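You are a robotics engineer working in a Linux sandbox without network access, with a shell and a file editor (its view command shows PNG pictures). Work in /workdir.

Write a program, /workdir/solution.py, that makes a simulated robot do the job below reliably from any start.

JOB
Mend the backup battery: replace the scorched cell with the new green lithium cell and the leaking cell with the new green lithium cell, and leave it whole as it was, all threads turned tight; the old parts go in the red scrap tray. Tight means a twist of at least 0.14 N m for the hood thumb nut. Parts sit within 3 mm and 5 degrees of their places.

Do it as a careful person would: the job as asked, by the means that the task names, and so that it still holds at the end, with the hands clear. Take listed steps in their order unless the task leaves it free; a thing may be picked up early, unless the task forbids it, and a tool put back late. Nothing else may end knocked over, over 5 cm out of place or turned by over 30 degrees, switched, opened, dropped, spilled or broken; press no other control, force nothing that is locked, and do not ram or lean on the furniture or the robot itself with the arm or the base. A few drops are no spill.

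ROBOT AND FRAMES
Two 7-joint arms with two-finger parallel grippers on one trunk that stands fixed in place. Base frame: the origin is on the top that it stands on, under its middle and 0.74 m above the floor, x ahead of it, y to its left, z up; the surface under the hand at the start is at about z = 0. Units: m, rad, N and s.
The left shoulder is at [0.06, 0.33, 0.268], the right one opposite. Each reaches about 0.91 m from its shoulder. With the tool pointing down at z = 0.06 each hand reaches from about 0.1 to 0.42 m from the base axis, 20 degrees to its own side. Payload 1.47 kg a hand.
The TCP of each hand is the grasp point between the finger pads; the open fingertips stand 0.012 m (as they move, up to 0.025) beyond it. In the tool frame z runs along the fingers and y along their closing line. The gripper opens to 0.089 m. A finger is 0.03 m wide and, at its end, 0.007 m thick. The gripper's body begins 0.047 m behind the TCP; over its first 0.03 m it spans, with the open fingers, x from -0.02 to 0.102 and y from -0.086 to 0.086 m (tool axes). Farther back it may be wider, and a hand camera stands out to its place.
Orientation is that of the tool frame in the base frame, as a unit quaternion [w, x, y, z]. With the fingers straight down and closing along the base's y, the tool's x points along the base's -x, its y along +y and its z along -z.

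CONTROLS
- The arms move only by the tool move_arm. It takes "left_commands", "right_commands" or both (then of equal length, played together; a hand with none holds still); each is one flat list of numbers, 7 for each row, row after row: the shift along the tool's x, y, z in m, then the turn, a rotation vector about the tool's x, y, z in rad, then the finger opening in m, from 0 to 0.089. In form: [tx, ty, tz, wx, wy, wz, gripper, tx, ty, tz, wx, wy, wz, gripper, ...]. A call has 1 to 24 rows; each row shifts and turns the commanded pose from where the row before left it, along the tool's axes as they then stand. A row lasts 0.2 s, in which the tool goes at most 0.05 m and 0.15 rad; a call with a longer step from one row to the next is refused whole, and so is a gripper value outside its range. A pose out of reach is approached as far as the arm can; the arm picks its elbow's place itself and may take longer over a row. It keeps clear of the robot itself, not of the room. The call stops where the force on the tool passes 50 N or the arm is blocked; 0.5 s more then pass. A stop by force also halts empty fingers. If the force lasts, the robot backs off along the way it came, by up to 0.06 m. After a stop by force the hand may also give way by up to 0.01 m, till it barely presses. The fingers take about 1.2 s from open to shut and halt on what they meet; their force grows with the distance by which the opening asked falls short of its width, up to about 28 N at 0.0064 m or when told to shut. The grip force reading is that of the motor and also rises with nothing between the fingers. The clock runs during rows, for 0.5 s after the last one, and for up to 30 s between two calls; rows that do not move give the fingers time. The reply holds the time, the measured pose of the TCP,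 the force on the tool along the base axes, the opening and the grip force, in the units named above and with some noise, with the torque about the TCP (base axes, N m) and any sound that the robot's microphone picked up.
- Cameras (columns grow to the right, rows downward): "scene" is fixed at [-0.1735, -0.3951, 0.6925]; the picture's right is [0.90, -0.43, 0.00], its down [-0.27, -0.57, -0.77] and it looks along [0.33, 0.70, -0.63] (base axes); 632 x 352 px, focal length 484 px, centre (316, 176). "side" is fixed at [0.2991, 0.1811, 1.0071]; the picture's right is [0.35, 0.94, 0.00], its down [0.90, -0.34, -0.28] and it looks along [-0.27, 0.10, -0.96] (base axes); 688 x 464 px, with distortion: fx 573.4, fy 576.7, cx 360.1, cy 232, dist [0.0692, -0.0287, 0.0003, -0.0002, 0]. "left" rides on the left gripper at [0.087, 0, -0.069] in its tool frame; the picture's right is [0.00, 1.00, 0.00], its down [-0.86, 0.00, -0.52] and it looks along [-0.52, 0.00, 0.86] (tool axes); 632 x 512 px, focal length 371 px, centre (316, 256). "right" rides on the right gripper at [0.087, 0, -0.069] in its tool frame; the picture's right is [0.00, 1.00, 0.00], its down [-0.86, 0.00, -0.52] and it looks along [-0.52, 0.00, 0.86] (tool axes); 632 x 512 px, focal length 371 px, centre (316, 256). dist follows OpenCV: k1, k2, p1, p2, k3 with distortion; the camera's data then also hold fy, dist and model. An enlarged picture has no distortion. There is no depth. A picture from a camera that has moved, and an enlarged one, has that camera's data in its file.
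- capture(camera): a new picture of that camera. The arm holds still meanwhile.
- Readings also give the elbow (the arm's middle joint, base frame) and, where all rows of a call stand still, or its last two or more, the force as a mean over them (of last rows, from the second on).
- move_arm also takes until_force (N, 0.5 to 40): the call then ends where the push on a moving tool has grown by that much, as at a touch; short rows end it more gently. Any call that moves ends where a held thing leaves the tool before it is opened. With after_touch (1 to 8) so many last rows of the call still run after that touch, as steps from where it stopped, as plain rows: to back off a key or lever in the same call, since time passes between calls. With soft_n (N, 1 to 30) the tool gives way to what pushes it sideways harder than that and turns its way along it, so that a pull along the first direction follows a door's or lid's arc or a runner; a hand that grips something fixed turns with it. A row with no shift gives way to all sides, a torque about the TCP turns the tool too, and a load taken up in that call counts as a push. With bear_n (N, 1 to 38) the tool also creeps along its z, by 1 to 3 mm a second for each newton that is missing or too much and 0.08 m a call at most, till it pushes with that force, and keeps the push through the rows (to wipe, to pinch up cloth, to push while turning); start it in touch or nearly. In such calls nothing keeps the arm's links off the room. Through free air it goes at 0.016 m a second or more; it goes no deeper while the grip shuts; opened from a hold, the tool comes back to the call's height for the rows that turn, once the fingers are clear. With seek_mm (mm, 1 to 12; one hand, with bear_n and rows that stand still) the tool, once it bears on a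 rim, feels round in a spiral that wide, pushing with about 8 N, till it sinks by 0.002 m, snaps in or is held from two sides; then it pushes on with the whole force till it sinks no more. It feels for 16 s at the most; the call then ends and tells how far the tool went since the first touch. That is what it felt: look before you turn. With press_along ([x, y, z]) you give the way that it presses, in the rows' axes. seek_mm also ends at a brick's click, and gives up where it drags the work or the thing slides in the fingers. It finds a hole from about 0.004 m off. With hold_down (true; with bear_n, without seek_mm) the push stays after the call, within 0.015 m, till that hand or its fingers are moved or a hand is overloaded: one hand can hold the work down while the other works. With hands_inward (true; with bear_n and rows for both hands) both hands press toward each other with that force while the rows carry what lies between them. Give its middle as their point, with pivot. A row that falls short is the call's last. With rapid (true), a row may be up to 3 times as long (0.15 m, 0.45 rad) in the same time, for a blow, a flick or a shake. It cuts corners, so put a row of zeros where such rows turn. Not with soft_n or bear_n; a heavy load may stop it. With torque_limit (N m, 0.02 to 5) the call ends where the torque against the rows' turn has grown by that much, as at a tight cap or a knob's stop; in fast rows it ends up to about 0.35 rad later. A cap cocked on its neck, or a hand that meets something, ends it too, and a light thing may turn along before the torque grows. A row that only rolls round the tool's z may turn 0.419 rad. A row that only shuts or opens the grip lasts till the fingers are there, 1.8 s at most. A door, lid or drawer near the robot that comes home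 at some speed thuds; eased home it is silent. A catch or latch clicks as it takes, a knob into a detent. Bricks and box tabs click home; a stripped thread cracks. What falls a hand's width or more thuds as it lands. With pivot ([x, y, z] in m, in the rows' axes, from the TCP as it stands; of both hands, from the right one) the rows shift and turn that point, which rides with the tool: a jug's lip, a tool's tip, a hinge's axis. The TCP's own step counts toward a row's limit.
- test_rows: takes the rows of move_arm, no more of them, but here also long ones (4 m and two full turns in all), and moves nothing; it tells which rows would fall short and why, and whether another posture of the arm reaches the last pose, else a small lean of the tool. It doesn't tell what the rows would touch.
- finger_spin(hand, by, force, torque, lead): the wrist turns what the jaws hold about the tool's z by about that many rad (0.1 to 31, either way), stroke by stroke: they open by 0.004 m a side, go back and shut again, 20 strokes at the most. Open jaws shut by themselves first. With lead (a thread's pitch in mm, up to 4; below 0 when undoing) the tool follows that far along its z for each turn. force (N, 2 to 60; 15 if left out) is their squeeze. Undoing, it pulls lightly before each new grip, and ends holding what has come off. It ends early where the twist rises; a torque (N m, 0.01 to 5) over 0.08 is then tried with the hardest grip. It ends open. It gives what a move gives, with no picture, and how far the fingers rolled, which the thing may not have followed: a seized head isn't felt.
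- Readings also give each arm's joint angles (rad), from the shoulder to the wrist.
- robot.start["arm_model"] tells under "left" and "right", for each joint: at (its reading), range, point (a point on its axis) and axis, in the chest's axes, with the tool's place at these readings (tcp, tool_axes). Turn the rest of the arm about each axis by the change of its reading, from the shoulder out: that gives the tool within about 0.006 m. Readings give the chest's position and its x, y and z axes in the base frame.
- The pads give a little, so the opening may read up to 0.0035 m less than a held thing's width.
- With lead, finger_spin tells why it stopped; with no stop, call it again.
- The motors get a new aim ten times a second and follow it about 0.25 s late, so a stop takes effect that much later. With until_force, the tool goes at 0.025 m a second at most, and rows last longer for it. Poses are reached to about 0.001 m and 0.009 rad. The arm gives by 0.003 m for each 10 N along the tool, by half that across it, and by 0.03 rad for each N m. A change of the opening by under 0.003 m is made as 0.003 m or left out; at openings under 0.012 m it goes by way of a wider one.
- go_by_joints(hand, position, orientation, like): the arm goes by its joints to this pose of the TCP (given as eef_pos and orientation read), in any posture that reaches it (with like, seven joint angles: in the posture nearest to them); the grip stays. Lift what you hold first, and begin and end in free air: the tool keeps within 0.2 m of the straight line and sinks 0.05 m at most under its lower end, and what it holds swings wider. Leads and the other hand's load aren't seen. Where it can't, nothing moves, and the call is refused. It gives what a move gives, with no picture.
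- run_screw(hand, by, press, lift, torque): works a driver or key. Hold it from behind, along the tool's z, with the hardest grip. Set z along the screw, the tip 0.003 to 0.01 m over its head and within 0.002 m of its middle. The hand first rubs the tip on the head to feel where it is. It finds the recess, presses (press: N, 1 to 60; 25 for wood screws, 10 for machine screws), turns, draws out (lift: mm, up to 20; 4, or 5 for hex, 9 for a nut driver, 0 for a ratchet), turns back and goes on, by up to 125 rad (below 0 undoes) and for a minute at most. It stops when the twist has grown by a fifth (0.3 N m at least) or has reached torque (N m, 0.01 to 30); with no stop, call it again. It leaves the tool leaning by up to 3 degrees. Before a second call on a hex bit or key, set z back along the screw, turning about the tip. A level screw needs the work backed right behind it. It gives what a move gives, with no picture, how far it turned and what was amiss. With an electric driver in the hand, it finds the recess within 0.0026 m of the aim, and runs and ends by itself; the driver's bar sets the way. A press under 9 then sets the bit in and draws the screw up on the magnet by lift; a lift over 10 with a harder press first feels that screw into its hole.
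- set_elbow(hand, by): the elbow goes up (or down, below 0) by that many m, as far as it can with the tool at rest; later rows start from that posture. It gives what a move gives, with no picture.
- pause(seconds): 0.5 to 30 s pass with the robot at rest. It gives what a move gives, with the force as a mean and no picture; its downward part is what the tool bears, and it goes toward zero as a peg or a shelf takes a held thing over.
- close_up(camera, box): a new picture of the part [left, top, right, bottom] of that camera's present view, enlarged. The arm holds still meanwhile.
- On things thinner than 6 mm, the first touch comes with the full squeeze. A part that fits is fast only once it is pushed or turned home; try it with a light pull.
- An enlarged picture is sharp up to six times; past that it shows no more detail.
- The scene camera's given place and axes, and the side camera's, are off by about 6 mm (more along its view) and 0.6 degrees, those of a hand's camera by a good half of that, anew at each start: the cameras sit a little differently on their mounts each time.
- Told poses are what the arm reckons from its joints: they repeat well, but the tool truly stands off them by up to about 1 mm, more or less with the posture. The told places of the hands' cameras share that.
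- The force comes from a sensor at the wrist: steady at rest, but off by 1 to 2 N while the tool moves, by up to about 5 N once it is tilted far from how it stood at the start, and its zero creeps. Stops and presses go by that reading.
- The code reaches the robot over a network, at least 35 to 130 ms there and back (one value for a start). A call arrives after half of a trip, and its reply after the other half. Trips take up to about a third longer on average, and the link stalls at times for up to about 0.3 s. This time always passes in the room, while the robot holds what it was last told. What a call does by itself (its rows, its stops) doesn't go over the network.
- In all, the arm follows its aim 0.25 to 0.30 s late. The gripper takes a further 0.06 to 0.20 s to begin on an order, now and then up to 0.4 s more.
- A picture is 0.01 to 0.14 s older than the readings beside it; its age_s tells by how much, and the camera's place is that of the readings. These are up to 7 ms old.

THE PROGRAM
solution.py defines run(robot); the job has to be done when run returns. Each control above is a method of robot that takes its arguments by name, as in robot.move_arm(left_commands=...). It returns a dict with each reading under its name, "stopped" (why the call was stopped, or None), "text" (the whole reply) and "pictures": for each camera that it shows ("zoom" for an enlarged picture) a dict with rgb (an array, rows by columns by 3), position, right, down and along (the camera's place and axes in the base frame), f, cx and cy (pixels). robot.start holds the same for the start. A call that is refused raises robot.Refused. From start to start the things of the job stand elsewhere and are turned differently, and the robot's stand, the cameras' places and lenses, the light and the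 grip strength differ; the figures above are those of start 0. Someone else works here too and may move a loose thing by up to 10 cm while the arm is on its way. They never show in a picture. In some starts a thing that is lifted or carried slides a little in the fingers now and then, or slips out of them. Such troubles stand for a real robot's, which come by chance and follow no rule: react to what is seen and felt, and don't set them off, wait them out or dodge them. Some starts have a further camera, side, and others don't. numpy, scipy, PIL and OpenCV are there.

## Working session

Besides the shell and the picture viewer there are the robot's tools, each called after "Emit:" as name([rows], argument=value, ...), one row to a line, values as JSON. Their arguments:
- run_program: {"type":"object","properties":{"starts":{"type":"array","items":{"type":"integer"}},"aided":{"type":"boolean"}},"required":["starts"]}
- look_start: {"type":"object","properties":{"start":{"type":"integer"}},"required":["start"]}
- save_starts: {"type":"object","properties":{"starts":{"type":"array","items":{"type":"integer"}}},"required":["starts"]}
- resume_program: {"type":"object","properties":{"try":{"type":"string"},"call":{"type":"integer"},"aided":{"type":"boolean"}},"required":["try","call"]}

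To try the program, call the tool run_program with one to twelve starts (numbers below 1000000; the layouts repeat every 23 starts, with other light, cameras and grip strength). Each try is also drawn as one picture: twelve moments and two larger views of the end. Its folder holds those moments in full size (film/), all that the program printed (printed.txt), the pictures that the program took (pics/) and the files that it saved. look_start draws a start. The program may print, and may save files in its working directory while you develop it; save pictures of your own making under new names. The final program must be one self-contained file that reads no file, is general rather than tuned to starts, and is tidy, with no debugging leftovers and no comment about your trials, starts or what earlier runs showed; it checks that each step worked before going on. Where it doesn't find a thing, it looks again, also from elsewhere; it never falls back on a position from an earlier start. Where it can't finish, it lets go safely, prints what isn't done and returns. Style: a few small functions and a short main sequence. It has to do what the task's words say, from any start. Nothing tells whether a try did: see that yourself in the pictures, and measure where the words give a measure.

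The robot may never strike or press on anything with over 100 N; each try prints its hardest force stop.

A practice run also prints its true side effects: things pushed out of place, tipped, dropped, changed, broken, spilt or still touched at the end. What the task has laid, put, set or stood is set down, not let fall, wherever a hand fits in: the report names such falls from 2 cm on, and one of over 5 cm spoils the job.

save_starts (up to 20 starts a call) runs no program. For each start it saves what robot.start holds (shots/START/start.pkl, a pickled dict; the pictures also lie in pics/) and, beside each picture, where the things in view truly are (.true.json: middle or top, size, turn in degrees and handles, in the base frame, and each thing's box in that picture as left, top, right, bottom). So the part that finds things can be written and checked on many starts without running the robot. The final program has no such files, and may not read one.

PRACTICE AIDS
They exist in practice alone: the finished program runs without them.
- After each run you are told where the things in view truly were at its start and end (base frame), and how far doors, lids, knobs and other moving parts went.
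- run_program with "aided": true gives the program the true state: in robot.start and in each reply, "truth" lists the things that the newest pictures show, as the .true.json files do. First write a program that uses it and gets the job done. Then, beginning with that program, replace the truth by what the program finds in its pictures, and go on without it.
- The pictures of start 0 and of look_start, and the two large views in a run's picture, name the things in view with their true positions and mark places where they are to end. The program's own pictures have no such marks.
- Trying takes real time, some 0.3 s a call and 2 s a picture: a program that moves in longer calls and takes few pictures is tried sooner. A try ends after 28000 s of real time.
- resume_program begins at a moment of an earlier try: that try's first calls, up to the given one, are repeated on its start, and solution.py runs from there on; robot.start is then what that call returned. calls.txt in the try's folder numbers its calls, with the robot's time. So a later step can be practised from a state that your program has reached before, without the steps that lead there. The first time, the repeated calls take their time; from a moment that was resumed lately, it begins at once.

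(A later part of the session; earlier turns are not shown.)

Emit:
run_program(starts=[604,613,614,615,616,617,618,620], aided=true)

```text
start 604: the program ran to its end; ended at 1595 s after 1295 calls; force stops 0; side effects: none; picture: runs/067_start604/film.png
truly, at the start (base frame, m): backup battery base middle [0.259, 0.248, 0.054], turned -92.0 degrees; green lithium cell middle [0.119, 0.514, 0.009], turned 68.0 degrees; green lithium cell middle [0.227, 0.385, 0.033], turned -119.0 degrees; red contact board middle [0.259, 0.248, 0.083], turned -92.0 degrees; grey battery hood middle [0.259, 0.248, 0.082], turned -92.0 degrees; hood thumb nut middle [0.262, 0.322, 0.1], turned -92.0 degrees; hood thumb nut middle [0.257, 0.174, 0.1], turned -92.0 degrees; red scrap tray top [0.25, 0.061, 0.004], turned -102.0 degrees; battery leaflet middle [0.482, 0.2, 0.133], turned -96.0 degrees; blue cloth middle [0.43, 0.525, 0.022], its own corners [[0.35, 0.565, 0.009], [0.375, 0.535, 0.001], [0.477, 0.426, 0.001], [0.423, 0.607, 0.006]], 21% lying open; red scrap tray middle [0.25, 0.061, 0.014], turned 78.0 degrees; teal t-shirt middle [0.479, -0.183, 0.035], its own corners (two of the hem, then the upper outer ends) [[0.56, -0.187, 0.002], [0.484, -0.206, 0.001], [0.463, -0.084, 0.001], [0.54, -0.256, 0.003]], the middle of its top edge [0.387, -0.13, 0.002], 17% lying open; new cell holder middle [0.169, 0.439, 0.01], turned -107.0 degrees; six pole terminal middle [0.188, 0.302, 0.011], turned -92.0 degrees; relay box middle [0.228, -0.198, 0.013], turned -90.0 degrees
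truly, at the end (base frame, m): backup battery base middle [0.314, 0.236, 0.054], turned -125.0 degrees; green lithium cell middle [0.34, 0.273, 0.043], turned -125.0 degrees; green lithium cell middle [0.288, 0.199, 0.043], turned 150.0 degrees; green lithium cell middle [0.305, 0.224, 0.043], turned -125.0 degrees; green lithium cell middle [0.323, 0.249, 0.043], turned 33.0 degrees; grey battery hood middle [0.315, 0.236, 0.082], turned -125.0 degrees; hood thumb nut middle [0.356, 0.297, 0.1], turned 43.0 degrees; hood thumb nut middle [0.272, 0.175, 0.1], turned 9.0 degrees; leaking cell middle [0.247, 0.042, 0.037], turned -60.0 degrees; red scrap tray top [0.25, 0.061, 0.004], turned -102.0 degrees; battery leaflet middle [0.482, 0.2, 0.133], turned -96.0 degrees; folded teal t-shirt middle [0.293, -0.411, 0.031], turned -89.0 degrees; folded teal t-shirt middle [0.301, -0.406, 0.01], turned -91.0 degrees; six pole terminal middle [0.188, 0.302, 0.011], turned -92.0 degrees; red scrap tray middle [0.25, 0.061, 0.014], turned 78.0 degrees; new cell holder middle [0.169, 0.439, 0.01], turned -107.0 degrees
SCRAMBLED battery(314,236,54) r271 yaw56; cell(234,456,32) r215 yaw90; cell(277,512,32) r284 yaw150;
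The battery is mended.

start 613: the program ran to its end; ended at 2354 s after 2895 calls; force stops 0; side effects: none; picture: runs/067_start613/film.png
truly, at the start (base frame, m): backup battery base middle [0.281, 0.09, 0.054], turned -72.0 degrees; green lithium cell middle [0.267, 0.133, 0.043], turned -72.0 degrees; green lithium cell middle [0.15, 0.251, 0.009], turned -79.0 degrees; green lithium cell middle [0.286, 0.076, 0.043], turned -72.0 degrees; green lithium cell middle [0.25, 0.392, 0.009], turned 165.0 degrees; grey battery hood middle [0.281, 0.09, 0.082], turned -72.0 degrees; hood thumb nut middle [0.258, 0.161, 0.1], turned -72.0 degrees; hood thumb nut middle [0.304, 0.02, 0.1], turned -72.0 degrees; scorched cell middle [0.276, 0.105, 0.043], turned -72.0 degrees; leaking cell middle [0.295, 0.047, 0.043], turned -72.0 degrees; red scrap tray top [0.236, -0.091, 0.004], turned 87.0 degrees; battery leaflet middle [0.478, 0.089, 0.133], turned -95.0 degrees; blue cloth middle [0.43, 0.425, 0.022], its own corners [[0.35, 0.465, 0.009], [0.375, 0.435, 0.001], [0.477, 0.326, 0.001], [0.423, 0.507, 0.006]], 21% lying open; red scrap tray middle [0.236, -0.091, 0.014], turned -93.0 degrees; new cell holder middle [0.216, 0.309, 0.01], turned -96.0 degrees; six pole terminal middle [0.188, 0.202, 0.011], turned -92.0 degrees
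truly, at the end (base frame, m): backup battery base middle [0.316, 0.199, 0.054], turned -96.0 degrees; green lithium cell middle [0.318, 0.214, 0.043], turned 101.0 degrees; green lithium cell middle [0.311, 0.155, 0.043], turned 103.0 degrees; red contact board middle [0.316, 0.199, 0.083], turned -96.0 degrees; grey battery hood middle [0.316, 0.199, 0.082], turned -96.0 degrees; hood thumb nut middle [0.324, 0.273, 0.1], turned 68.0 degrees; hood thumb nut middle [0.308, 0.126, 0.1], turned 20.0 degrees; scorched cell middle [0.238, -0.072, 0.037], turned -90.0 degrees; leaking cell middle [0.26, -0.093, 0.037], turned -60.0 degrees; red scrap tray top [0.236, -0.091, 0.004], turned 87.0 degrees; battery leaflet middle [0.478, 0.089, 0.133], turned -95.0 degrees; folded teal t-shirt middle [0.293, -0.511, 0.031], turned -89.0 degrees; folded teal t-shirt middle [0.302, -0.506, 0.01], turned -91.0 degrees; blue cloth middle [0.43, 0.425, 0.022], its own corners [[0.35, 0.465, 0.009], [0.375, 0.435, 0.001], [0.477, 0.326, 0.001], [0.423, 0.507, 0.006]], 21% lying open; new cell holder middle [0.216, 0.309, 0.01], turned -96.0 degrees; relay box middle [0.228, -0.298, 0.013], turned -90.0 degrees
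place new cell: there is no clear way down
place new cell: there is no clear way down
place new cell: there is no clear way down
place new cell: there is no clear way down
place new cell: there is no clear way down
place new cell: there is no clear way down
place new cell: there is no clear way down
place new cell: there is no clear way down
place new cell: there is no clear way down
SCRAMBLED battery(318,198,53) r290 yaw85; cell(192,416,32) r157 yaw-26; cell(158,227,32) r142 yaw87;
The battery is mended.

start 614: the program ran to its end; ended at 1376 s after 1223 calls; force stops 0; side effects: none; picture: runs/067_start614/film.png
truly, at the start (base frame, m): backup battery base middle [0.301, 0.161, 0.054], turned -86.0 degrees; green lithium cell middle [0.298, 0.206, 0.043], turned -86.0 degrees; green lithium cell middle [0.171, 0.361, 0.039], turned -110.0 degrees; green lithium cell middle [0.302, 0.146, 0.043], turned -86.0 degrees; green lithium cell middle [0.243, 0.435, 0.009], turned 115.0 degrees; red contact board middle [0.301, 0.161, 0.083], turned -86.0 degrees; grey battery hood middle [0.301, 0.161, 0.082], turned -86.0 degrees; hood thumb nut middle [0.296, 0.235, 0.1], turned -86.0 degrees; hood thumb nut middle [0.305, 0.087, 0.1], turned -86.0 degrees; scorched cell middle [0.3, 0.176, 0.043], turned -86.0 degrees; leaking cell middle [0.304, 0.116, 0.043], turned -86.0 degrees; red scrap tray top [0.161, 0.002, 0.004], turned 7.0 degrees; battery leaflet middle [0.521, 0.102, 0.133], turned -89.0 degrees; blue cloth middle [0.431, 0.475, 0.022], its own corners [[0.35, 0.514, 0.009], [0.375, 0.484, 0.001], [0.477, 0.376, 0.001], [0.423, 0.557, 0.006]], 21% lying open; red scrap tray middle [0.161, 0.002, 0.014], turned -173.0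 degrees; new cell holder middle [0.181, 0.402, 0.01], turned -64.0 degrees
truly, at the end (base frame, m): backup battery base middle [0.237, 0.197, 0.054], turned -122.0 degrees; green lithium cell middle [0.212, 0.159, 0.043], turned 16.0 degrees; green lithium cell middle [0.245, 0.209, 0.043], turned -170.0 degrees; red contact board middle [0.237, 0.197, 0.083], turned -122.0 degrees; grey battery hood middle [0.237, 0.197, 0.082], turned -122.0 degrees; hood thumb nut middle [0.276, 0.26, 0.1], turned 8.0 degrees; hood thumb nut middle [0.197, 0.134, 0.1], turned 12.0 degrees; scorched cell middle [0.158, 0.026, 0.037], turned -90.0 degrees; leaking cell middle [0.18, 0.003, 0.037], turned -60.0 degrees; red scrap tray top [0.161, 0.002, 0.004], turned 7.0 degrees; six pole terminal middle [0.188, 0.252, 0.011], turned -92.0 degrees; folded teal t-shirt middle [0.293, -0.461, 0.031], turned -89.0 degrees; folded teal t-shirt middle [0.301, -0.456, 0.01], turned -91.0 degrees; new cell holder middle [0.181, 0.402, 0.01], turned -64.0 degrees; relay box middle [0.228, -0.248, 0.013], turned -90.0 degrees; teal t-shirt middle [0.479, -0.233, 0.035], its own corners (two of the hem, then the upper outer ends) [[0.56, -0.238, 0.002], [0.484, -0.256, 0.001], [0.463, -0.135, 0.001], [0.54, -0.306, 0.003]], the middle of its top edge [0.387, -0.181, 0.002], 17% lying open
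SCRAMBLED battery(235,195,54) r221 yaw59; cell(238,318,32) r178 yaw84; cell(243,413,32) r201 yaw153;
The battery is mended.

start 615: the program ran to its end; ended at 1798 s after 3223 calls; force stops 0; side effects: none; picture: runs/067_start615/film.png
truly, at the start (base frame, m): backup battery base middle [0.288, 0.159, 0.054], turned -91.0 degrees; green lithium cell middle [0.289, 0.204, 0.043], turned -91.0 degrees; green lithium cell middle [0.192, 0.228, 0.009], turned 118.0 degrees; green lithium cell middle [0.288, 0.144, 0.043], turned -91.0 degrees; green lithium cell middle [0.241, 0.288, 0.009], turned 16.0 degrees; red contact board middle [0.288, 0.159, 0.083], turned -91.0 degrees; grey battery hood middle [0.288, 0.159, 0.082], turned -91.0 degrees; hood thumb nut middle [0.289, 0.233, 0.1], turned -91.0 degrees; hood thumb nut middle [0.287, 0.085, 0.1], turned -91.0 degrees; scorched cell middle [0.288, 0.174, 0.043], turned -91.0 degrees; leaking cell middle [0.287, 0.114, 0.043], turned -91.0 degrees; red scrap tray top [0.135, -0.041, 0.004], turned -176.0 degrees; battery leaflet middle [0.438, 0.058, 0.133], turned -90.0 degrees; blue cloth middle [0.431, 0.425, 0.022], its own corners [[0.35, 0.464, 0.009], [0.375, 0.434, 0.001], [0.477, 0.326, 0.001], [0.423, 0.507, 0.006]], 21% lying open; new cell holder middle [0.209, 0.365, 0.01], turned -74.0 degrees; teal t-shirt middle [0.479, -0.283, 0.035], its own corners (two of the hem, then the upper outer ends) [[0.56, -0.288, 0.002], [0.484, -0.306, 0.001], [0.463, -0.185, 0.001], [0.54, -0.356, 0.003]], the middle of its top edge [0.387, -0.231, 0.002], 17% lying open
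truly, at the end (base frame, m): backup battery base middle [0.26, 0.124, 0.054], turned -95.0 degrees; green lithium cell middle [0.264, 0.17, 0.043], turned -94.0 degrees; green lithium cell middle [0.284, 0.256, 0.033], turned 173.0 degrees; green lithium cell middle [0.259, 0.11, 0.043], turned -95.0 degrees; green lithium cell middle [0.26, 0.461, 0.033], turned 68.0 degrees; red contact board middle [0.248, -0.08, 0.008], turned -95.0 degrees; grey battery hood middle [0.079, 0.125, 0.012], turned -162.0 degrees; hood thumb nut middle [0.307, 0.328, 0.007], turned 125.0 degrees; hood thumb nut middle [0.14, 0.088, 0.007], turned 81.0 degrees; scorched cell middle [0.207, -0.005, 0.009], turned 25.0 degrees; leaking cell middle [0.256, 0.08, 0.043], turned -96.0 degrees; red scrap tray top [0.135, -0.041, 0.004], turned -176.0 degrees; folded teal t-shirt middle [0.293, -0.511, 0.031], turned -89.0 degrees; battery leaflet middle [0.438, 0.058, 0.133], turned -90.0 degrees; folded teal t-shirt middle [0.301, -0.506, 0.01], turned -91.0 degrees; red scrap tray middle [0.135, -0.041, 0.014], turned 4.0 degrees
place new cell: the new cell has left the fingers
place new cell: the new cell is out of reach
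SCRAMBLED battery(81,159,54) r172 yaw62; cell(268,232,8) r230 yaw52; cell(166,276,8) r119 yaw-133;
take off nut: the nut has left the fingers
scrap old cell: the old cell has left the fingers
scrap old cell: the old cell is out of reach
scrap old cell: the old cell is out of reach
scrap old cell: the old cell is out of reach
scrap old cell: the old cell is out of reach
scrap old cell: the old cell is out of reach
scrap old cell: the old cell is out of reach
scrap old cell: the old cell is out of reach
Not done: 'scrap old cell' and the steps after it.

start 616: the program ran to its end; ended at 2073 s after 2576 calls; force stops 0; side effects: none; picture: runs/067_start616/film.png
truly, at the start (base frame, m): backup battery base middle [0.111, 0.163, 0.054], turned -114.0 degrees; green lithium cell middle [0.129, 0.204, 0.043], turned -114.0 degrees; green lithium cell middle [0.111, 0.462, 0.009], turned 85.0 degrees; green lithium cell middle [0.105, 0.149, 0.043], turned -114.0 degrees; green lithium cell middle [0.236, 0.473, 0.033], turned 112.0 degrees; red contact board middle [0.111, 0.163, 0.083], turned -114.0 degrees; grey battery hood middle [0.111, 0.163, 0.082], turned -114.0 degrees; hood thumb nut middle [0.141, 0.231, 0.1], turned -114.0 degrees; hood thumb nut middle [0.081, 0.095, 0.1], turned -114.0 degrees; scorched cell middle [0.117, 0.177, 0.043], turned -114.0 degrees; leaking cell middle [0.093, 0.122, 0.043], turned -114.0 degrees; red scrap tray top [0.203, -0.029, 0.004], turned 87.0 degrees; battery leaflet middle [0.464, 0.165, 0.133], turned -94.0 degrees; blue cloth middle [0.431, 0.525, 0.022], its own corners [[0.35, 0.564, 0.009], [0.375, 0.534, 0.001], [0.477, 0.426, 0.001], [0.423, 0.607, 0.006]], 21% lying open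; new cell holder middle [0.183, 0.419, 0.01], turned -95.0 degrees; red scrap tray middle [0.203, -0.029, 0.014], turned -93.0 degrees
truly, at the end (base frame, m): backup battery base middle [0.29, 0.295, 0.054], turned -58.0 degrees; green lithium cell middle [0.265, 0.333, 0.043], turned -58.0 degrees; green lithium cell middle [0.314, 0.257, 0.043], turned -35.0 degrees; green lithium cell middle [0.298, 0.283, 0.043], turned -58.0 degrees; green lithium cell middle [0.282, 0.308, 0.043], turned -103.0 degrees; red contact board middle [0.29, 0.295, 0.083], turned -58.0 degrees; grey battery hood middle [0.289, 0.295, 0.082], turned -58.0 degrees; hood thumb nut middle [0.25, 0.358, 0.1], turned 63.0 degrees; hood thumb nut middle [0.329, 0.233, 0.1], turned 145.0 degrees; scorched cell middle [0.204, -0.009, 0.037], turned -90.0 degrees; leaking cell middle [0.226, -0.029, 0.037], turned -60.0 degrees; red scrap tray top [0.203, -0.029, 0.004], turned 87.0 degrees; folded teal t-shirt middle [0.293, -0.411, 0.031], turned -89.0 degrees; six pole terminal middle [0.188, 0.302, 0.011], turned -92.0 degrees; new cell holder middle [0.183, 0.419, 0.01], turned -95.0 degrees; folded teal t-shirt middle [0.301, -0.406, 0.01], turned -91.0 degrees
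lay once new cell: the arm stopped: stopped in row 6 (left hand): the arm was blocked (forearm on something outside)
place new cell: the new cell is not where it should be
SCRAMBLED battery(290,297,54) r232 yaw124; cell(240,505,8) r251 yaw18; cell(253,456,32) r230 yaw133;
The battery is mended.

start 617: the program ran to its end; ended at 1578 s after 1917 calls; force stops 0; side effects: none; picture: runs/067_start617/film.png
truly, at the start (base frame, m): backup battery base middle [0.253, 0.174, 0.054], turned -130.0 degrees; green lithium cell middle [0.282, 0.209, 0.043], turned -130.0 degrees; green lithium cell middle [0.154, 0.515, 0.009], turned 9.0 degrees; green lithium cell middle [0.243, 0.163, 0.043], turned -130.0 degrees; green lithium cell middle [0.206, 0.369, 0.033], turned -16.0 degrees; red contact board middle [0.253, 0.174, 0.083], turned -130.0 degrees; grey battery hood middle [0.253, 0.174, 0.082], turned -130.0 degrees; hood thumb nut middle [0.301, 0.231, 0.1], turned -130.0 degrees; hood thumb nut middle [0.205, 0.118, 0.1], turned -130.0 degrees; scorched cell middle [0.262, 0.186, 0.043], turned -130.0 degrees; leaking cell middle [0.224, 0.14, 0.043], turned -130.0 degrees; red scrap tray top [0.166, -0.03, 0.004], turned 102.0 degrees; battery leaflet middle [0.471, 0.156, 0.133], turned -89.0 degrees; blue cloth middle [0.43, 0.525, 0.022], its own corners [[0.35, 0.565, 0.009], [0.375, 0.535, 0.001], [0.477, 0.426, 0.001], [0.423, 0.607, 0.006]], 21% lying open; new cell holder middle [0.188, 0.432, 0.01], turned -90.0 degrees; six pole terminal middle [0.188, 0.302, 0.011], turned -92.0 degrees
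truly, at the end (base frame, m): backup battery base middle [0.1, 0.16, 0.054], turned -64.0 degrees; green lithium cell middle [0.08, 0.2, 0.043], turned -64.0 degrees; green lithium cell middle [0.119, 0.119, 0.043], turned 165.0 degrees; green lithium cell middle [0.106, 0.146, 0.043], turned -64.0 degrees; green lithium cell middle [0.093, 0.173, 0.043], turned -82.0 degrees; red contact board middle [0.1, 0.159, 0.083], turned -64.0 degrees; grey battery hood middle [0.099, 0.159, 0.082], turned -64.0 degrees; hood thumb nut middle [0.067, 0.226, 0.1], turned 73.0 degrees; hood thumb nut middle [0.132, 0.093, 0.1], turned 98.0 degrees; scorched cell middle [0.161, -0.011, 0.037], turned -80.0 degrees; leaking cell middle [0.172, -0.048, 0.037], turned -90.0 degrees; folded teal t-shirt middle [0.293, -0.411, 0.031], turned -89.0 degrees; folded teal t-shirt middle [0.301, -0.406, 0.01], turned -91.0 degrees; six pole terminal middle [0.188, 0.302, 0.011], turned -92.0 degrees; red scrap tray middle [0.166, -0.03, 0.014], turned -78.0 degrees; purple gel jar middle [0.048, -0.098, 0.023], turned -11.0 degrees
SCRAMBLED battery(100,160,54) r174 yaw-63; cell(245,420,32) r206 yaw34; cell(106,471,32) r149 yaw45;
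The battery is mended.

start 618: the program ran to its end; ended at 1598 s after 1605 calls; force stops 0; side effects: none; picture: runs/067_start618/film.png
truly, at the start (base frame, m): backup battery base middle [0.143, 0.078, 0.054], turned -75.0 degrees; green lithium cell middle [0.131, 0.121, 0.043], turned -75.0 degrees; green lithium cell middle [0.237, 0.385, 0.033], turned -30.0 degrees; green lithium cell middle [0.147, 0.063, 0.043], turned -75.0 degrees; green lithium cell middle [0.161, 0.286, 0.039], turned -3.0 degrees; red contact board middle [0.143, 0.078, 0.083], turned -75.0 degrees; grey battery hood middle [0.143, 0.078, 0.082], turned -75.0 degrees; hood thumb nut middle [0.124, 0.149, 0.1], turned -75.0 degrees; hood thumb nut middle [0.162, 0.006, 0.1], turned -75.0 degrees; scorched cell middle [0.139, 0.092, 0.043], turned -75.0 degrees; leaking cell middle [0.154, 0.034, 0.043], turned -75.0 degrees; red scrap tray top [0.173, -0.113, 0.004], turned 77.0 degrees; battery leaflet middle [0.449, 0.075, 0.133], turned -95.0 degrees; blue cloth middle [0.43, 0.425, 0.022], its own corners [[0.35, 0.465, 0.009], [0.375, 0.435, 0.001], [0.477, 0.326, 0.001], [0.423, 0.507, 0.006]], 21% lying open; six pole terminal middle [0.188, 0.202, 0.011], turned -92.0 degrees; red scrap tray middle [0.173, -0.113, 0.014], turned -103.0 degrees
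truly, at the end (base frame, m): backup battery base middle [0.209, 0.069, 0.054], turned -54.0 degrees; green lithium cell middle [0.183, 0.105, 0.043], turned -55.0 degrees; green lithium cell middle [0.235, 0.032, 0.043], turned -8.0 degrees; green lithium cell middle [0.218, 0.057, 0.043], turned -54.0 degrees; green lithium cell middle [0.2, 0.081, 0.043], turned 79.0 degrees; red contact board middle [0.209, 0.069, 0.083], turned -54.0 degrees; grey battery hood middle [0.209, 0.069, 0.082], turned -54.0 degrees; hood thumb nut middle [0.166, 0.129, 0.1], turned 112.0 degrees; hood thumb nut middle [0.252, 0.009, 0.1], turned 111.0 degrees; scorched cell middle [0.178, -0.094, 0.037], turned -91.0 degrees; leaking cell middle [0.195, -0.118, 0.037], turned -60.0 degrees; red scrap tray top [0.173, -0.113, 0.004], turned 77.0 degrees; six pole terminal middle [0.188, 0.202, 0.011], turned -92.0 degrees; folded teal t-shirt middle [0.293, -0.511, 0.031], turned -89.0 degrees; folded teal t-shirt middle [0.302, -0.506, 0.01], turned -91.0 degrees; new cell holder middle [0.174, 0.337, 0.01], turned -78.0 degrees
place new cell: there is no clear way down
SCRAMBLED battery(214,69,53) r303 yaw128; cell(226,262,32) r179 yaw-91; cell(273,346,8) r214 yaw15;
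The battery is mended.

start 620: the program ran to its end; ended at 1661 s after 1425 calls; force stops 0; side effects: none; picture: runs/067_start620/film.png
truly, at the start (base frame, m): backup battery base middle [0.278, 0.083, 0.054], turned -82.0 degrees; green lithium cell middle [0.272, 0.128, 0.043], turned -82.0 degrees; green lithium cell middle [0.13, 0.259, 0.009], turned -84.0 degrees; green lithium cell middle [0.28, 0.069, 0.043], turned -82.0 degrees; green lithium cell middle [0.261, 0.347, 0.009], turned -91.0 degrees; grey battery hood middle [0.278, 0.083, 0.082], turned -82.0 degrees; hood thumb nut middle [0.268, 0.157, 0.1], turned -82.0 degrees; hood thumb nut middle [0.288, 0.01, 0.1], turned -82.0 degrees; scorched cell middle [0.276, 0.098, 0.043], turned -82.0 degrees; leaking cell middle [0.284, 0.039, 0.043], turned -82.0 degrees; red scrap tray top [0.135, -0.054, 0.004], turned -16.0 degrees; battery leaflet middle [0.448, 0.048, 0.133], turned -90.0 degrees; blue cloth middle [0.43, 0.425, 0.022], its own corners [[0.35, 0.465, 0.009], [0.375, 0.435, 0.001], [0.477, 0.326, 0.001], [0.423, 0.507, 0.006]], 21% lying open; new cell holder middle [0.198, 0.304, 0.01], turned -91.0 degrees; teal t-shirt middle [0.479, -0.283, 0.035], its own corners (two of the hem, then the upper outer ends) [[0.56, -0.287, 0.002], [0.484, -0.306, 0.001], [0.463, -0.184, 0.001], [0.54, -0.356, 0.003]], the middle of its top edge [0.387, -0.23, 0.002], 17% lying open; six pole terminal middle [0.188, 0.202, 0.011], turned -92.0 degrees
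truly, at the end (base frame, m): backup battery base middle [0.096, 0.125, 0.054], turned -115.0 degrees; green lithium cell middle [0.076, 0.083, 0.043], turned 5.0 degrees; green lithium cell middle [0.102, 0.138, 0.043], turned -25.0 degrees; grey battery hood middle [0.096, 0.124, 0.082], turned -115.0 degrees; hood thumb nut middle [0.127, 0.191, 0.1], turned -4.0 degrees; hood thumb nut middle [0.064, 0.058, 0.1], turned 28.0 degrees; scorched cell middle [0.141, -0.03, 0.037], turned -90.0 degrees; leaking cell middle [0.152, -0.059, 0.037], turned -60.0 degrees; red scrap tray top [0.135, -0.054, 0.004], turned -16.0 degrees; folded teal t-shirt middle [0.293, -0.511, 0.031], turned -89.0 degrees; six pole terminal middle [0.188, 0.202, 0.011], turned -92.0 degrees; folded teal t-shirt middle [0.302, -0.506, 0.01], turned -91.0 degrees; relay box middle [0.228, -0.298, 0.013], turned -90.0 degrees; red scrap tray middle [0.135, -0.054, 0.014], turned 164.0 degrees; teal t-shirt middle [0.479, -0.283, 0.035], its own corners (two of the hem, then the upper outer ends) [[0.56, -0.287, 0.002], [0.484, -0.306, 0.001], [0.463, -0.184, 0.001], [0.54, -0.356, 0.003]], the middle of its top edge [0.387, -0.23, 0.002], 17% lying open; new cell holder middle [0.198, 0.304, 0.01], turned -91.0 degrees
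SCRAMBLED battery(97,126,54) r207 yaw64; cell(273,344,8) r213 yaw128; cell(193,408,9) r154 yaw95;
The battery is mended.
```

```bash
cd /workdir && grep -n "=====\|TROUBLE" runs/067_start615/log.txt | tail -32; python3 dev/endpics.py 067_start615; grep -n -B12 -A6 "forearm" runs/067_start616/log.txt | cut -c1-230 | head -60
```

```text
256:===== lay once new cell 0 @261
284:===== place new cell 0 @290
307:TROUBLE the new cell has left the fingers 
308:===== place new cell 1 @319
366:TROUBLE the new cell is out of reach 
367:===== place new cell 2 @961
446:===== place new cell 0 @1891
491:===== survey 0 @2216
535:===== stand up spares 0 @2253
647:===== take off nut 0 @2517
782:TROUBLE the nut has left the fingers 
783:===== take off nut 1 @2655
872:===== take off nut 0 @2733
984:===== take off hood 0 @2845
1020:===== take off board 0 @2879
1055:===== find bad cells 0 @2912
1064:===== scrap old cell 0 @2919
1083:TROUBLE the old cell has left the fingers 
1084:===== scrap old cell 1 @2940
1137:TROUBLE the old cell is out of reach 
1138:===== scrap old cell 2 @2980
1189:TROUBLE the old cell is out of reach 
1190:===== scrap old cell 3 @3019
1248:TROUBLE the old cell is out of reach 
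1249:===== scrap old cell 4 @3061
1306:TROUBLE the old cell is out of reach 
1307:===== scrap old cell 5 @3102
1362:TROUBLE the old cell is out of reach 
1363:===== scrap old cell 6 @3141
1419:TROUBLE the old cell is out of reach 
1420:===== scrap old cell 7 @3181
1471:TROUBLE the old cell is out of reach 
178-#229 236/223 set_ l 0 {'by': 0.3} p [0.1931, 0.4967, 0.1087] F [-0.1, -0.1, 0.1] Tz -0.01 w 0.034 J [-3.0, 0.3, 2.3, 2.6, 2.9, -0.7, -2.6] 
179-#230 capture
180-confirm new cell 0.675 [-0.4757 0.0890 -0.5944] [0.2362 0.4730 0.0647] 106.946
181-#232 239/224 move l 9  p [0.2459, 0.4904, 0.1085] F [-0.1, -0.1, -0.1] Tz -0.05 w 0.034 J [-1.6, 0.8, 1.0, 2.1, 2.8, -1.3, -2.4] 
182-#233 240/225 set_ l 0 {'by': 0.3} p [0.2461, 0.4901, 0.1088] F [-0.1, -0.3, -0.1] Tz -0.06 w 0.034 J [-1.4, 0.6, 0.7, 2.0, 3.0, -1.2, -2.6] 
183-#234 243/226 move l 6 {'until_force': 4} p [0.2458, 0.4901, 0.0515] F [0.0, -0.1, 0.4] Tz -0.05 w 0.034 J [-1.5, 0.8, 0.8, 2.0, 2.8, -1.1, -2.5] 
184-#235 244/226 move l 2  p [0.2457, 0.4901, 0.0516] F [-0.1, -0.1, 0.4] Tz -0.05 w 0.034 J [-1.5, 0.8, 0.8, 2.0, 2.8, -1.1, -2.5] 
185-   arrived [-0.30 0.38 -0.36 2.37 -1.05 -0.78]
186-#236 246/227 move l 1  p [0.2456, 0.4901, 0.0516] F [-0.1, 0.0, 0.5] Tz -0.06 w 0.018 J [-1.5, 0.8, 0.8, 2.0, 2.8, -1.1, -2.5] 
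187-#237 247/227 move l 2 {'until_force': 12} p [0.2458, 0.4905, 0.063] F [0.0, -0.1, -0.4] Tz -0.06 w 0.018 J [-1.5, 0.8, 0.9, 2.1, 2.8, -1.2, -2.4] 
188-   (18 tests failed; last: left hand would fall short: row 5, 6, 7, 8 (row 5: joint 7 at its end (1 is at the shoulder); short by 0.004 m and 0.035 rad; another posture of the arm reaches)
189-#258 256/237 move l 24  p [0.0852, 0.5588, 0.1004] F [0.3, -0.4, 0.1] Tz 0.0 w 0.018 J [-0.9, 0.4, 0.4, 2.7, 2.1, -1.1, 0.1] 
190:#259 259/240 move l 6 {'until_force': 4} p [0.0888, 0.5616, 0.0439] F [0.1, -0.4, 0.3] Tz 0.0 w 0.018 J [-0.8, 0.7, 0.3, 2.6, 2.0, -1.1, 0.3] STOP stopped in row 6 (left hand): the arm was blocked (forearm on somethin the left
191:TROUBLE the arm stopped: stopped in row 6 (left hand): the arm was blocked (forearm on something outside) 
192-===== lay once new cell 1 @259
193:#260 260/241 move l 1  p [0.0888, 0.5616, 0.0439] F [0.0, -0.3, 0.3] Tz -0.01 w 0.018 J [-0.8, 0.7, 0.3, 2.6, 2.0, -1.1, 0.3]  the left forearm leant on something, up to 8 N hardest press of base, trunk or arm so far: 55 N sto
194:#261 262/243 move l 4 {'until_force': 12} p [0.0883, 0.5604, 0.0786] F [0.0, -0.2, -0.1] Tz 0.0 w 0.018 J [-0.8, 0.5, 0.4, 2.7, 2.1, -1.1, 0.1]  the left forearm leant on something, up to 7 N hardest press of base, trunk or ar
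195-#262 capture
196-   grip new cell 0.677 0.677 [-0.2645 0.2292 0.1396]
197-#265 270/249 move l 24  p [0.2592, 0.5295, 0.0783] F [0.1, 0.3, -0.2] Tz -0.04 w 0.018 J [-1.6, 0.6, 0.9, 2.1, 2.7, -1.0, -2.5]  hardest press of base, trunk or arm so far: 55 N stops so far: 1
198-#266 271/250 move l 5  p [0.1791, 0.544, 0.0778] F [0.1, 0.2, -0.1] Tz -0.03 w 0.018 J [-1.6, 0.8, 0.9, 2.1, 2.6, -1.3, -2.7]  hardest press of base, trunk or arm so far: 55 N stops so far: 1
199-#267 273/251 set_ l 0 {'by': 0.3} p [0.1795, 0.5445, 0.0779] F [-0.1, -0.2, -0.3] Tz -0.05 w 0.018 J [-1.2, 0.6, 0.4, 2.1, 2.8, -1.2, -3.0] 
200-#268 capture
```

View /tmp/m.png

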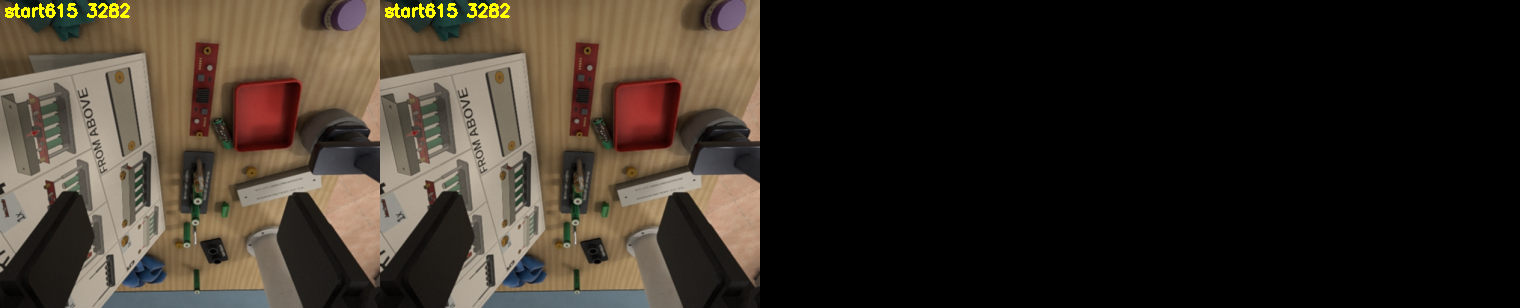

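```bash
cd /workdir && sed -n 1064,1140p runs/067_start615/log.txt | cut -c1-210 | grep -v "capture$" | grep -v "move l .*w 0.0888"; cat dev/strip.py | head -20
```

```text
===== scrap old cell 0 @2919
#2921 1384/1330 move l 1  p [0.292, 0.1429, 0.1805] F [-0.2, -0.1, -0.1] Tz 0.0 w 0.034 J [1.2, -0.6, -0.5, 2.7, -0.3, 1.0, -0.7] 
#2923 1385/1331 move l 5  p [0.2112, 0.1439, 0.119] F [0.3, 0.3, 0.3] Tz 0.0 w 0.034 J [1.2, -0.7, -0.3, 3.0, -0.3, 0.9, -0.6] 
#2926 1387/1332 move l 6  p [0.3112, 0.135, 0.1271] F [0.0, -0.2, 0.0] Tz 0.0 w 0.034 J [1.2, -0.4, -0.5, 2.7, -0.3, 0.8, -0.8] 
confirm battery 0.619 [-0.2989 0.4217 0.2423] [0.2596 0.1251 0.0007] 85.381
confirm old cell 0.656 [0.1337 0.2177 -0.2019] [0.2609 0.1403 0.0755] 85.381
#2929 1388/1333 move l 1  p [0.3109, 0.135, 0.1271] F [0.1, -0.1, 0.0] Tz 0.0 w 0.034 J [1.2, -0.4, -0.5, 2.7, -0.3, 0.8, -0.8] 
#2931 1390/1334 move l 3  p [0.2606, 0.1408, 0.1275] F [0.2, 0.0, -0.1] Tz -0.01 w 0.034 J [1.2, -0.6, -0.4, 2.8, -0.3, 0.9, -0.7] 
#2932 1392/1335 move l 5 {'until_force': 4} p [0.2603, 0.1408, 0.0783] F [0.1, -0.1, 0.0] Tz 0.01 w 0.034 J [1.2, -0.4, -0.5, 2.9, -0.3, 0.6, -0.7] 
#2933 1393/1335 move l 2  p [0.2604, 0.1407, 0.0786] F [0.1, -0.2, 0.1] Tz 0.01 w 0.034 J [1.2, -0.4, -0.5, 2.9, -0.3, 0.6, -0.7] 
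   arrived [-0.34 0.53 -0.14 2.83 -0.11 0.02]
   between 0.593
#2935 1395/1337 move l 1  p [0.2605, 0.1407, 0.0786] F [0.5, -0.2, 0.1] Tz 0.0 w 0.0185 J [1.2, -0.4, -0.5, 2.9, -0.3, 0.6, -0.7] 
#2936 1397/1338 move l 3 {'until_force': 12} p [0.2603, 0.1404, 0.1083] F [0.1, -0.1, -0.7] Tz 0.0 w 0.0185 J [1.1, -0.5, -0.4, 2.9, -0.3, 0.8, -0.7] 
#2937 1398/1338 move l 2  p [0.2601, 0.1406, 0.1079] F [0.1, -0.1, -0.6] Tz 0.0 w 0.0185 J [1.1, -0.5, -0.4, 2.9, -0.3, 0.8, -0.7] 
#2940 1401/1340 move l 17  p [0.1987, 0.0188, 0.1799] F [-0.2, -0.3, -0.1] Tz 0.0 w 0.0 J [1.3, -0.4, -0.2, 2.6, -0.1, 1.0, -0.4] STOP stopped in row 13 (left hand): the held thing left the tool; the comma hear
TROUBLE the old cell has left the fingers 
===== scrap old cell 1 @2940
#2941 1401/1341 move l 1  p [0.1986, 0.0192, 0.1799] F [0.1, 0.1, -0.1] Tz 0.0 w 0.0 J [1.3, -0.4, -0.2, 2.6, -0.1, 1.0, -0.4] 
#2942 1403/1341 move l 1  p [0.1986, 0.0192, 0.1799] F [0.1, 0.0, 0.0] Tz 0.0 w 0.0158 J [1.3, -0.4, -0.2, 2.6, -0.1, 1.0, -0.4] 
#2943 1405/1342 move l 5 {'until_force': 12} p [0.1985, 0.0187, 0.2202] F [0.1, -0.1, -0.3] Tz -0.01 w 0.0158 J [1.3, -0.4, -0.2, 2.5, -0.1, 1.1, -0.4] 
#2944 1406/1342 move l 1  p [0.1986, 0.0188, 0.2199] F [0.1, -0.1, -0.4] Tz 0.0 w 0.0158 J [1.3, -0.4, -0.2, 2.5, -0.1, 1.1, -0.4] 
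#2945 1407/1343 move l 3  p [0.1988, 0.0185, 0.3395] F [0.1, -0.1, -0.4] Tz -0.01 w 0.0158 J [1.4, -0.5, -0.2, 2.2, -0.1, 1.4, -0.4] 
#2959 1425/1352 set_ l 0 {'by': 0.3} p [0.2947, -0.1385, 0.3397] F [0.2, -0.1, -0.1] Tz 0.0 w 0.0888 J [0.6, 0.2, 0.6, 1.5, -0.1, 1.5, 1.1] 
in seat? hood 0.139 [5.41 -0.88 -6.00]
in seat? board 0.113 [0.34 -4.46 6.00]
in seat? nut 0.086 [5.45 -3.31 -2.82]
in seat? nut 0.071 [2.87 -3.69 0.64]
in seat? old cell 0.386 [4.45 -1.94 -5.84]
confirm battery 0.617 [0.2844 -0.4917 -0.6093] [0.2598 0.1247 0.0001] 85.442
confirm tray 0.781 [0.1766 -0.3589 -0.4018] [0.1337 -0.0412 0.0260] 4.467
confirm holder 0.737 [-0.0263 -0.1968 -0.2717] [0.2090 0.3646 0.0181] -73.268
confirm hood 0.769 [-0.4632 -0.3868 0.2129] [0.0787 0.1245 0.0237] 17.937
confirm board 0.609 [-0.09 -0.32 -1.61] [0.2476 -0.0804 0.0010] 85.256
   tumbled? 0.678 [0.00 0.00 1.00] 0.720
   tumbled? 0.685 [0.09 -0.01 1.00] 0.347
   tumbled? 0.589 [0.00 0.00 -1.00] 3.318
   tumbled? 0.605 [-0.19 0.15 -0.97] 0.531
confirm nut 0.678 [0.1323 -0.3149 0.2203] [0.1404 0.0877 0.0137] 113.256
confirm nut 0.698 [-0.0779 0.3407 0.1488] [0.3070 0.3279 0.0136] -167.520
confirm new cell 0.493 [-0.0638 0.2267 -0.0698] [0.2603 0.4612 0.0652] -156.212
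confirm new cell 0.539 [-0.0213 -0.0546 -0.1423] [0.2841 0.2562 0.0655] -83.026
find old cell (260 126 31 up0.0: 0.36) (269 131 53 up0.0: 0.36) (266 128 11 up0.0: 0.34) (266 154 8 up0.0: 0.33) (254 144 27 up0.0: 0.32) (265 138 37 up1.0: 0.32) (277 99 41 up0.0: 0.32) (249 118 25 up0.0: 0.00
   tumbled? 0.419 [0.07 1.00 0.00] 21.638
   tumbled? 0.424 [0.05 1.00 -0.05] 20.130
confirm old cell 0.419 [-0.0395 0.2857 -0.1550] [0.2620 0.1584 0.0308] 85.785
#2979 1453/1375 move l 3 {'until_force': 12} p [0.2649, -0.119, 0.3703] F [0.3, -0.1, -0.2] Tz -0.01 w 0.0347 J [0.7, 0.1, 0.5, 1.6, -0.0, 1.5, -0.3] 
#2980 1455/1375 move l 1  p [0.2649, -0.119, 0.3702] F [0.3, -0.1, -0.2] Tz -0.01 w 0.0 J [0.7, 0.1, 0.5, 1.6, -0.0, 1.5, -0.3] 
TROUBLE the old cell is out of reach 
===== scrap old cell 2 @2980
#2981 1458/1379 move l 1  p [0.2649, -0.119, 0.3702] F [0.3, -0.1, -0.1] Tz -0.01 w 0.0158 J [0.7, 0.1, 0.5, 1.6, -0.0, 1.5, -0.3] 
#2982 1460/1381 move l 4 {'until_force': 12} p [0.2648, -0.1191, 0.4105] F [0.2, -0.2, -0.4] Tz -0.01 w 0.0158 J [0.7, 0.1, 0.5, 1.4, -0.0, 1.6, -0.3] 
"""usage: strip.py RUN lo hi [step]: the hand pictures in that range of numbers."""
import sys,glob,cv2,numpy as np
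run,lo,hi=sys.argv[1],int(sys.argv[2]),int(sys.argv[3]); step=int(sys.argv[4]) if len(sys.argv)>4 else 1
F=sorted((int(f.split('/')[-1].split('_')[0]),f) for f in glob.glob(f'/workdir/runs/{run}/pics/*_left.png'))
out=[]
for n,f in [x for x in F if lo<=x[0]<=hi][::step][:20]:
    im=cv2.resize(cv2.imread(f),(300,243),interpolation=cv2.INTER_AREA); cv2.putText(im,str(n),(4,16),0,0.55,(0,255,255),2); out.append(im)
while len(out)%5: out.append(out[0]*0)
cv2.imwrite(sys.argv[5] if len(sys.argv)>5 else '/tmp/m.png',np.vstack([np.hstack(out[i:i+5]) for i in range(0,len(out),5)]))
```

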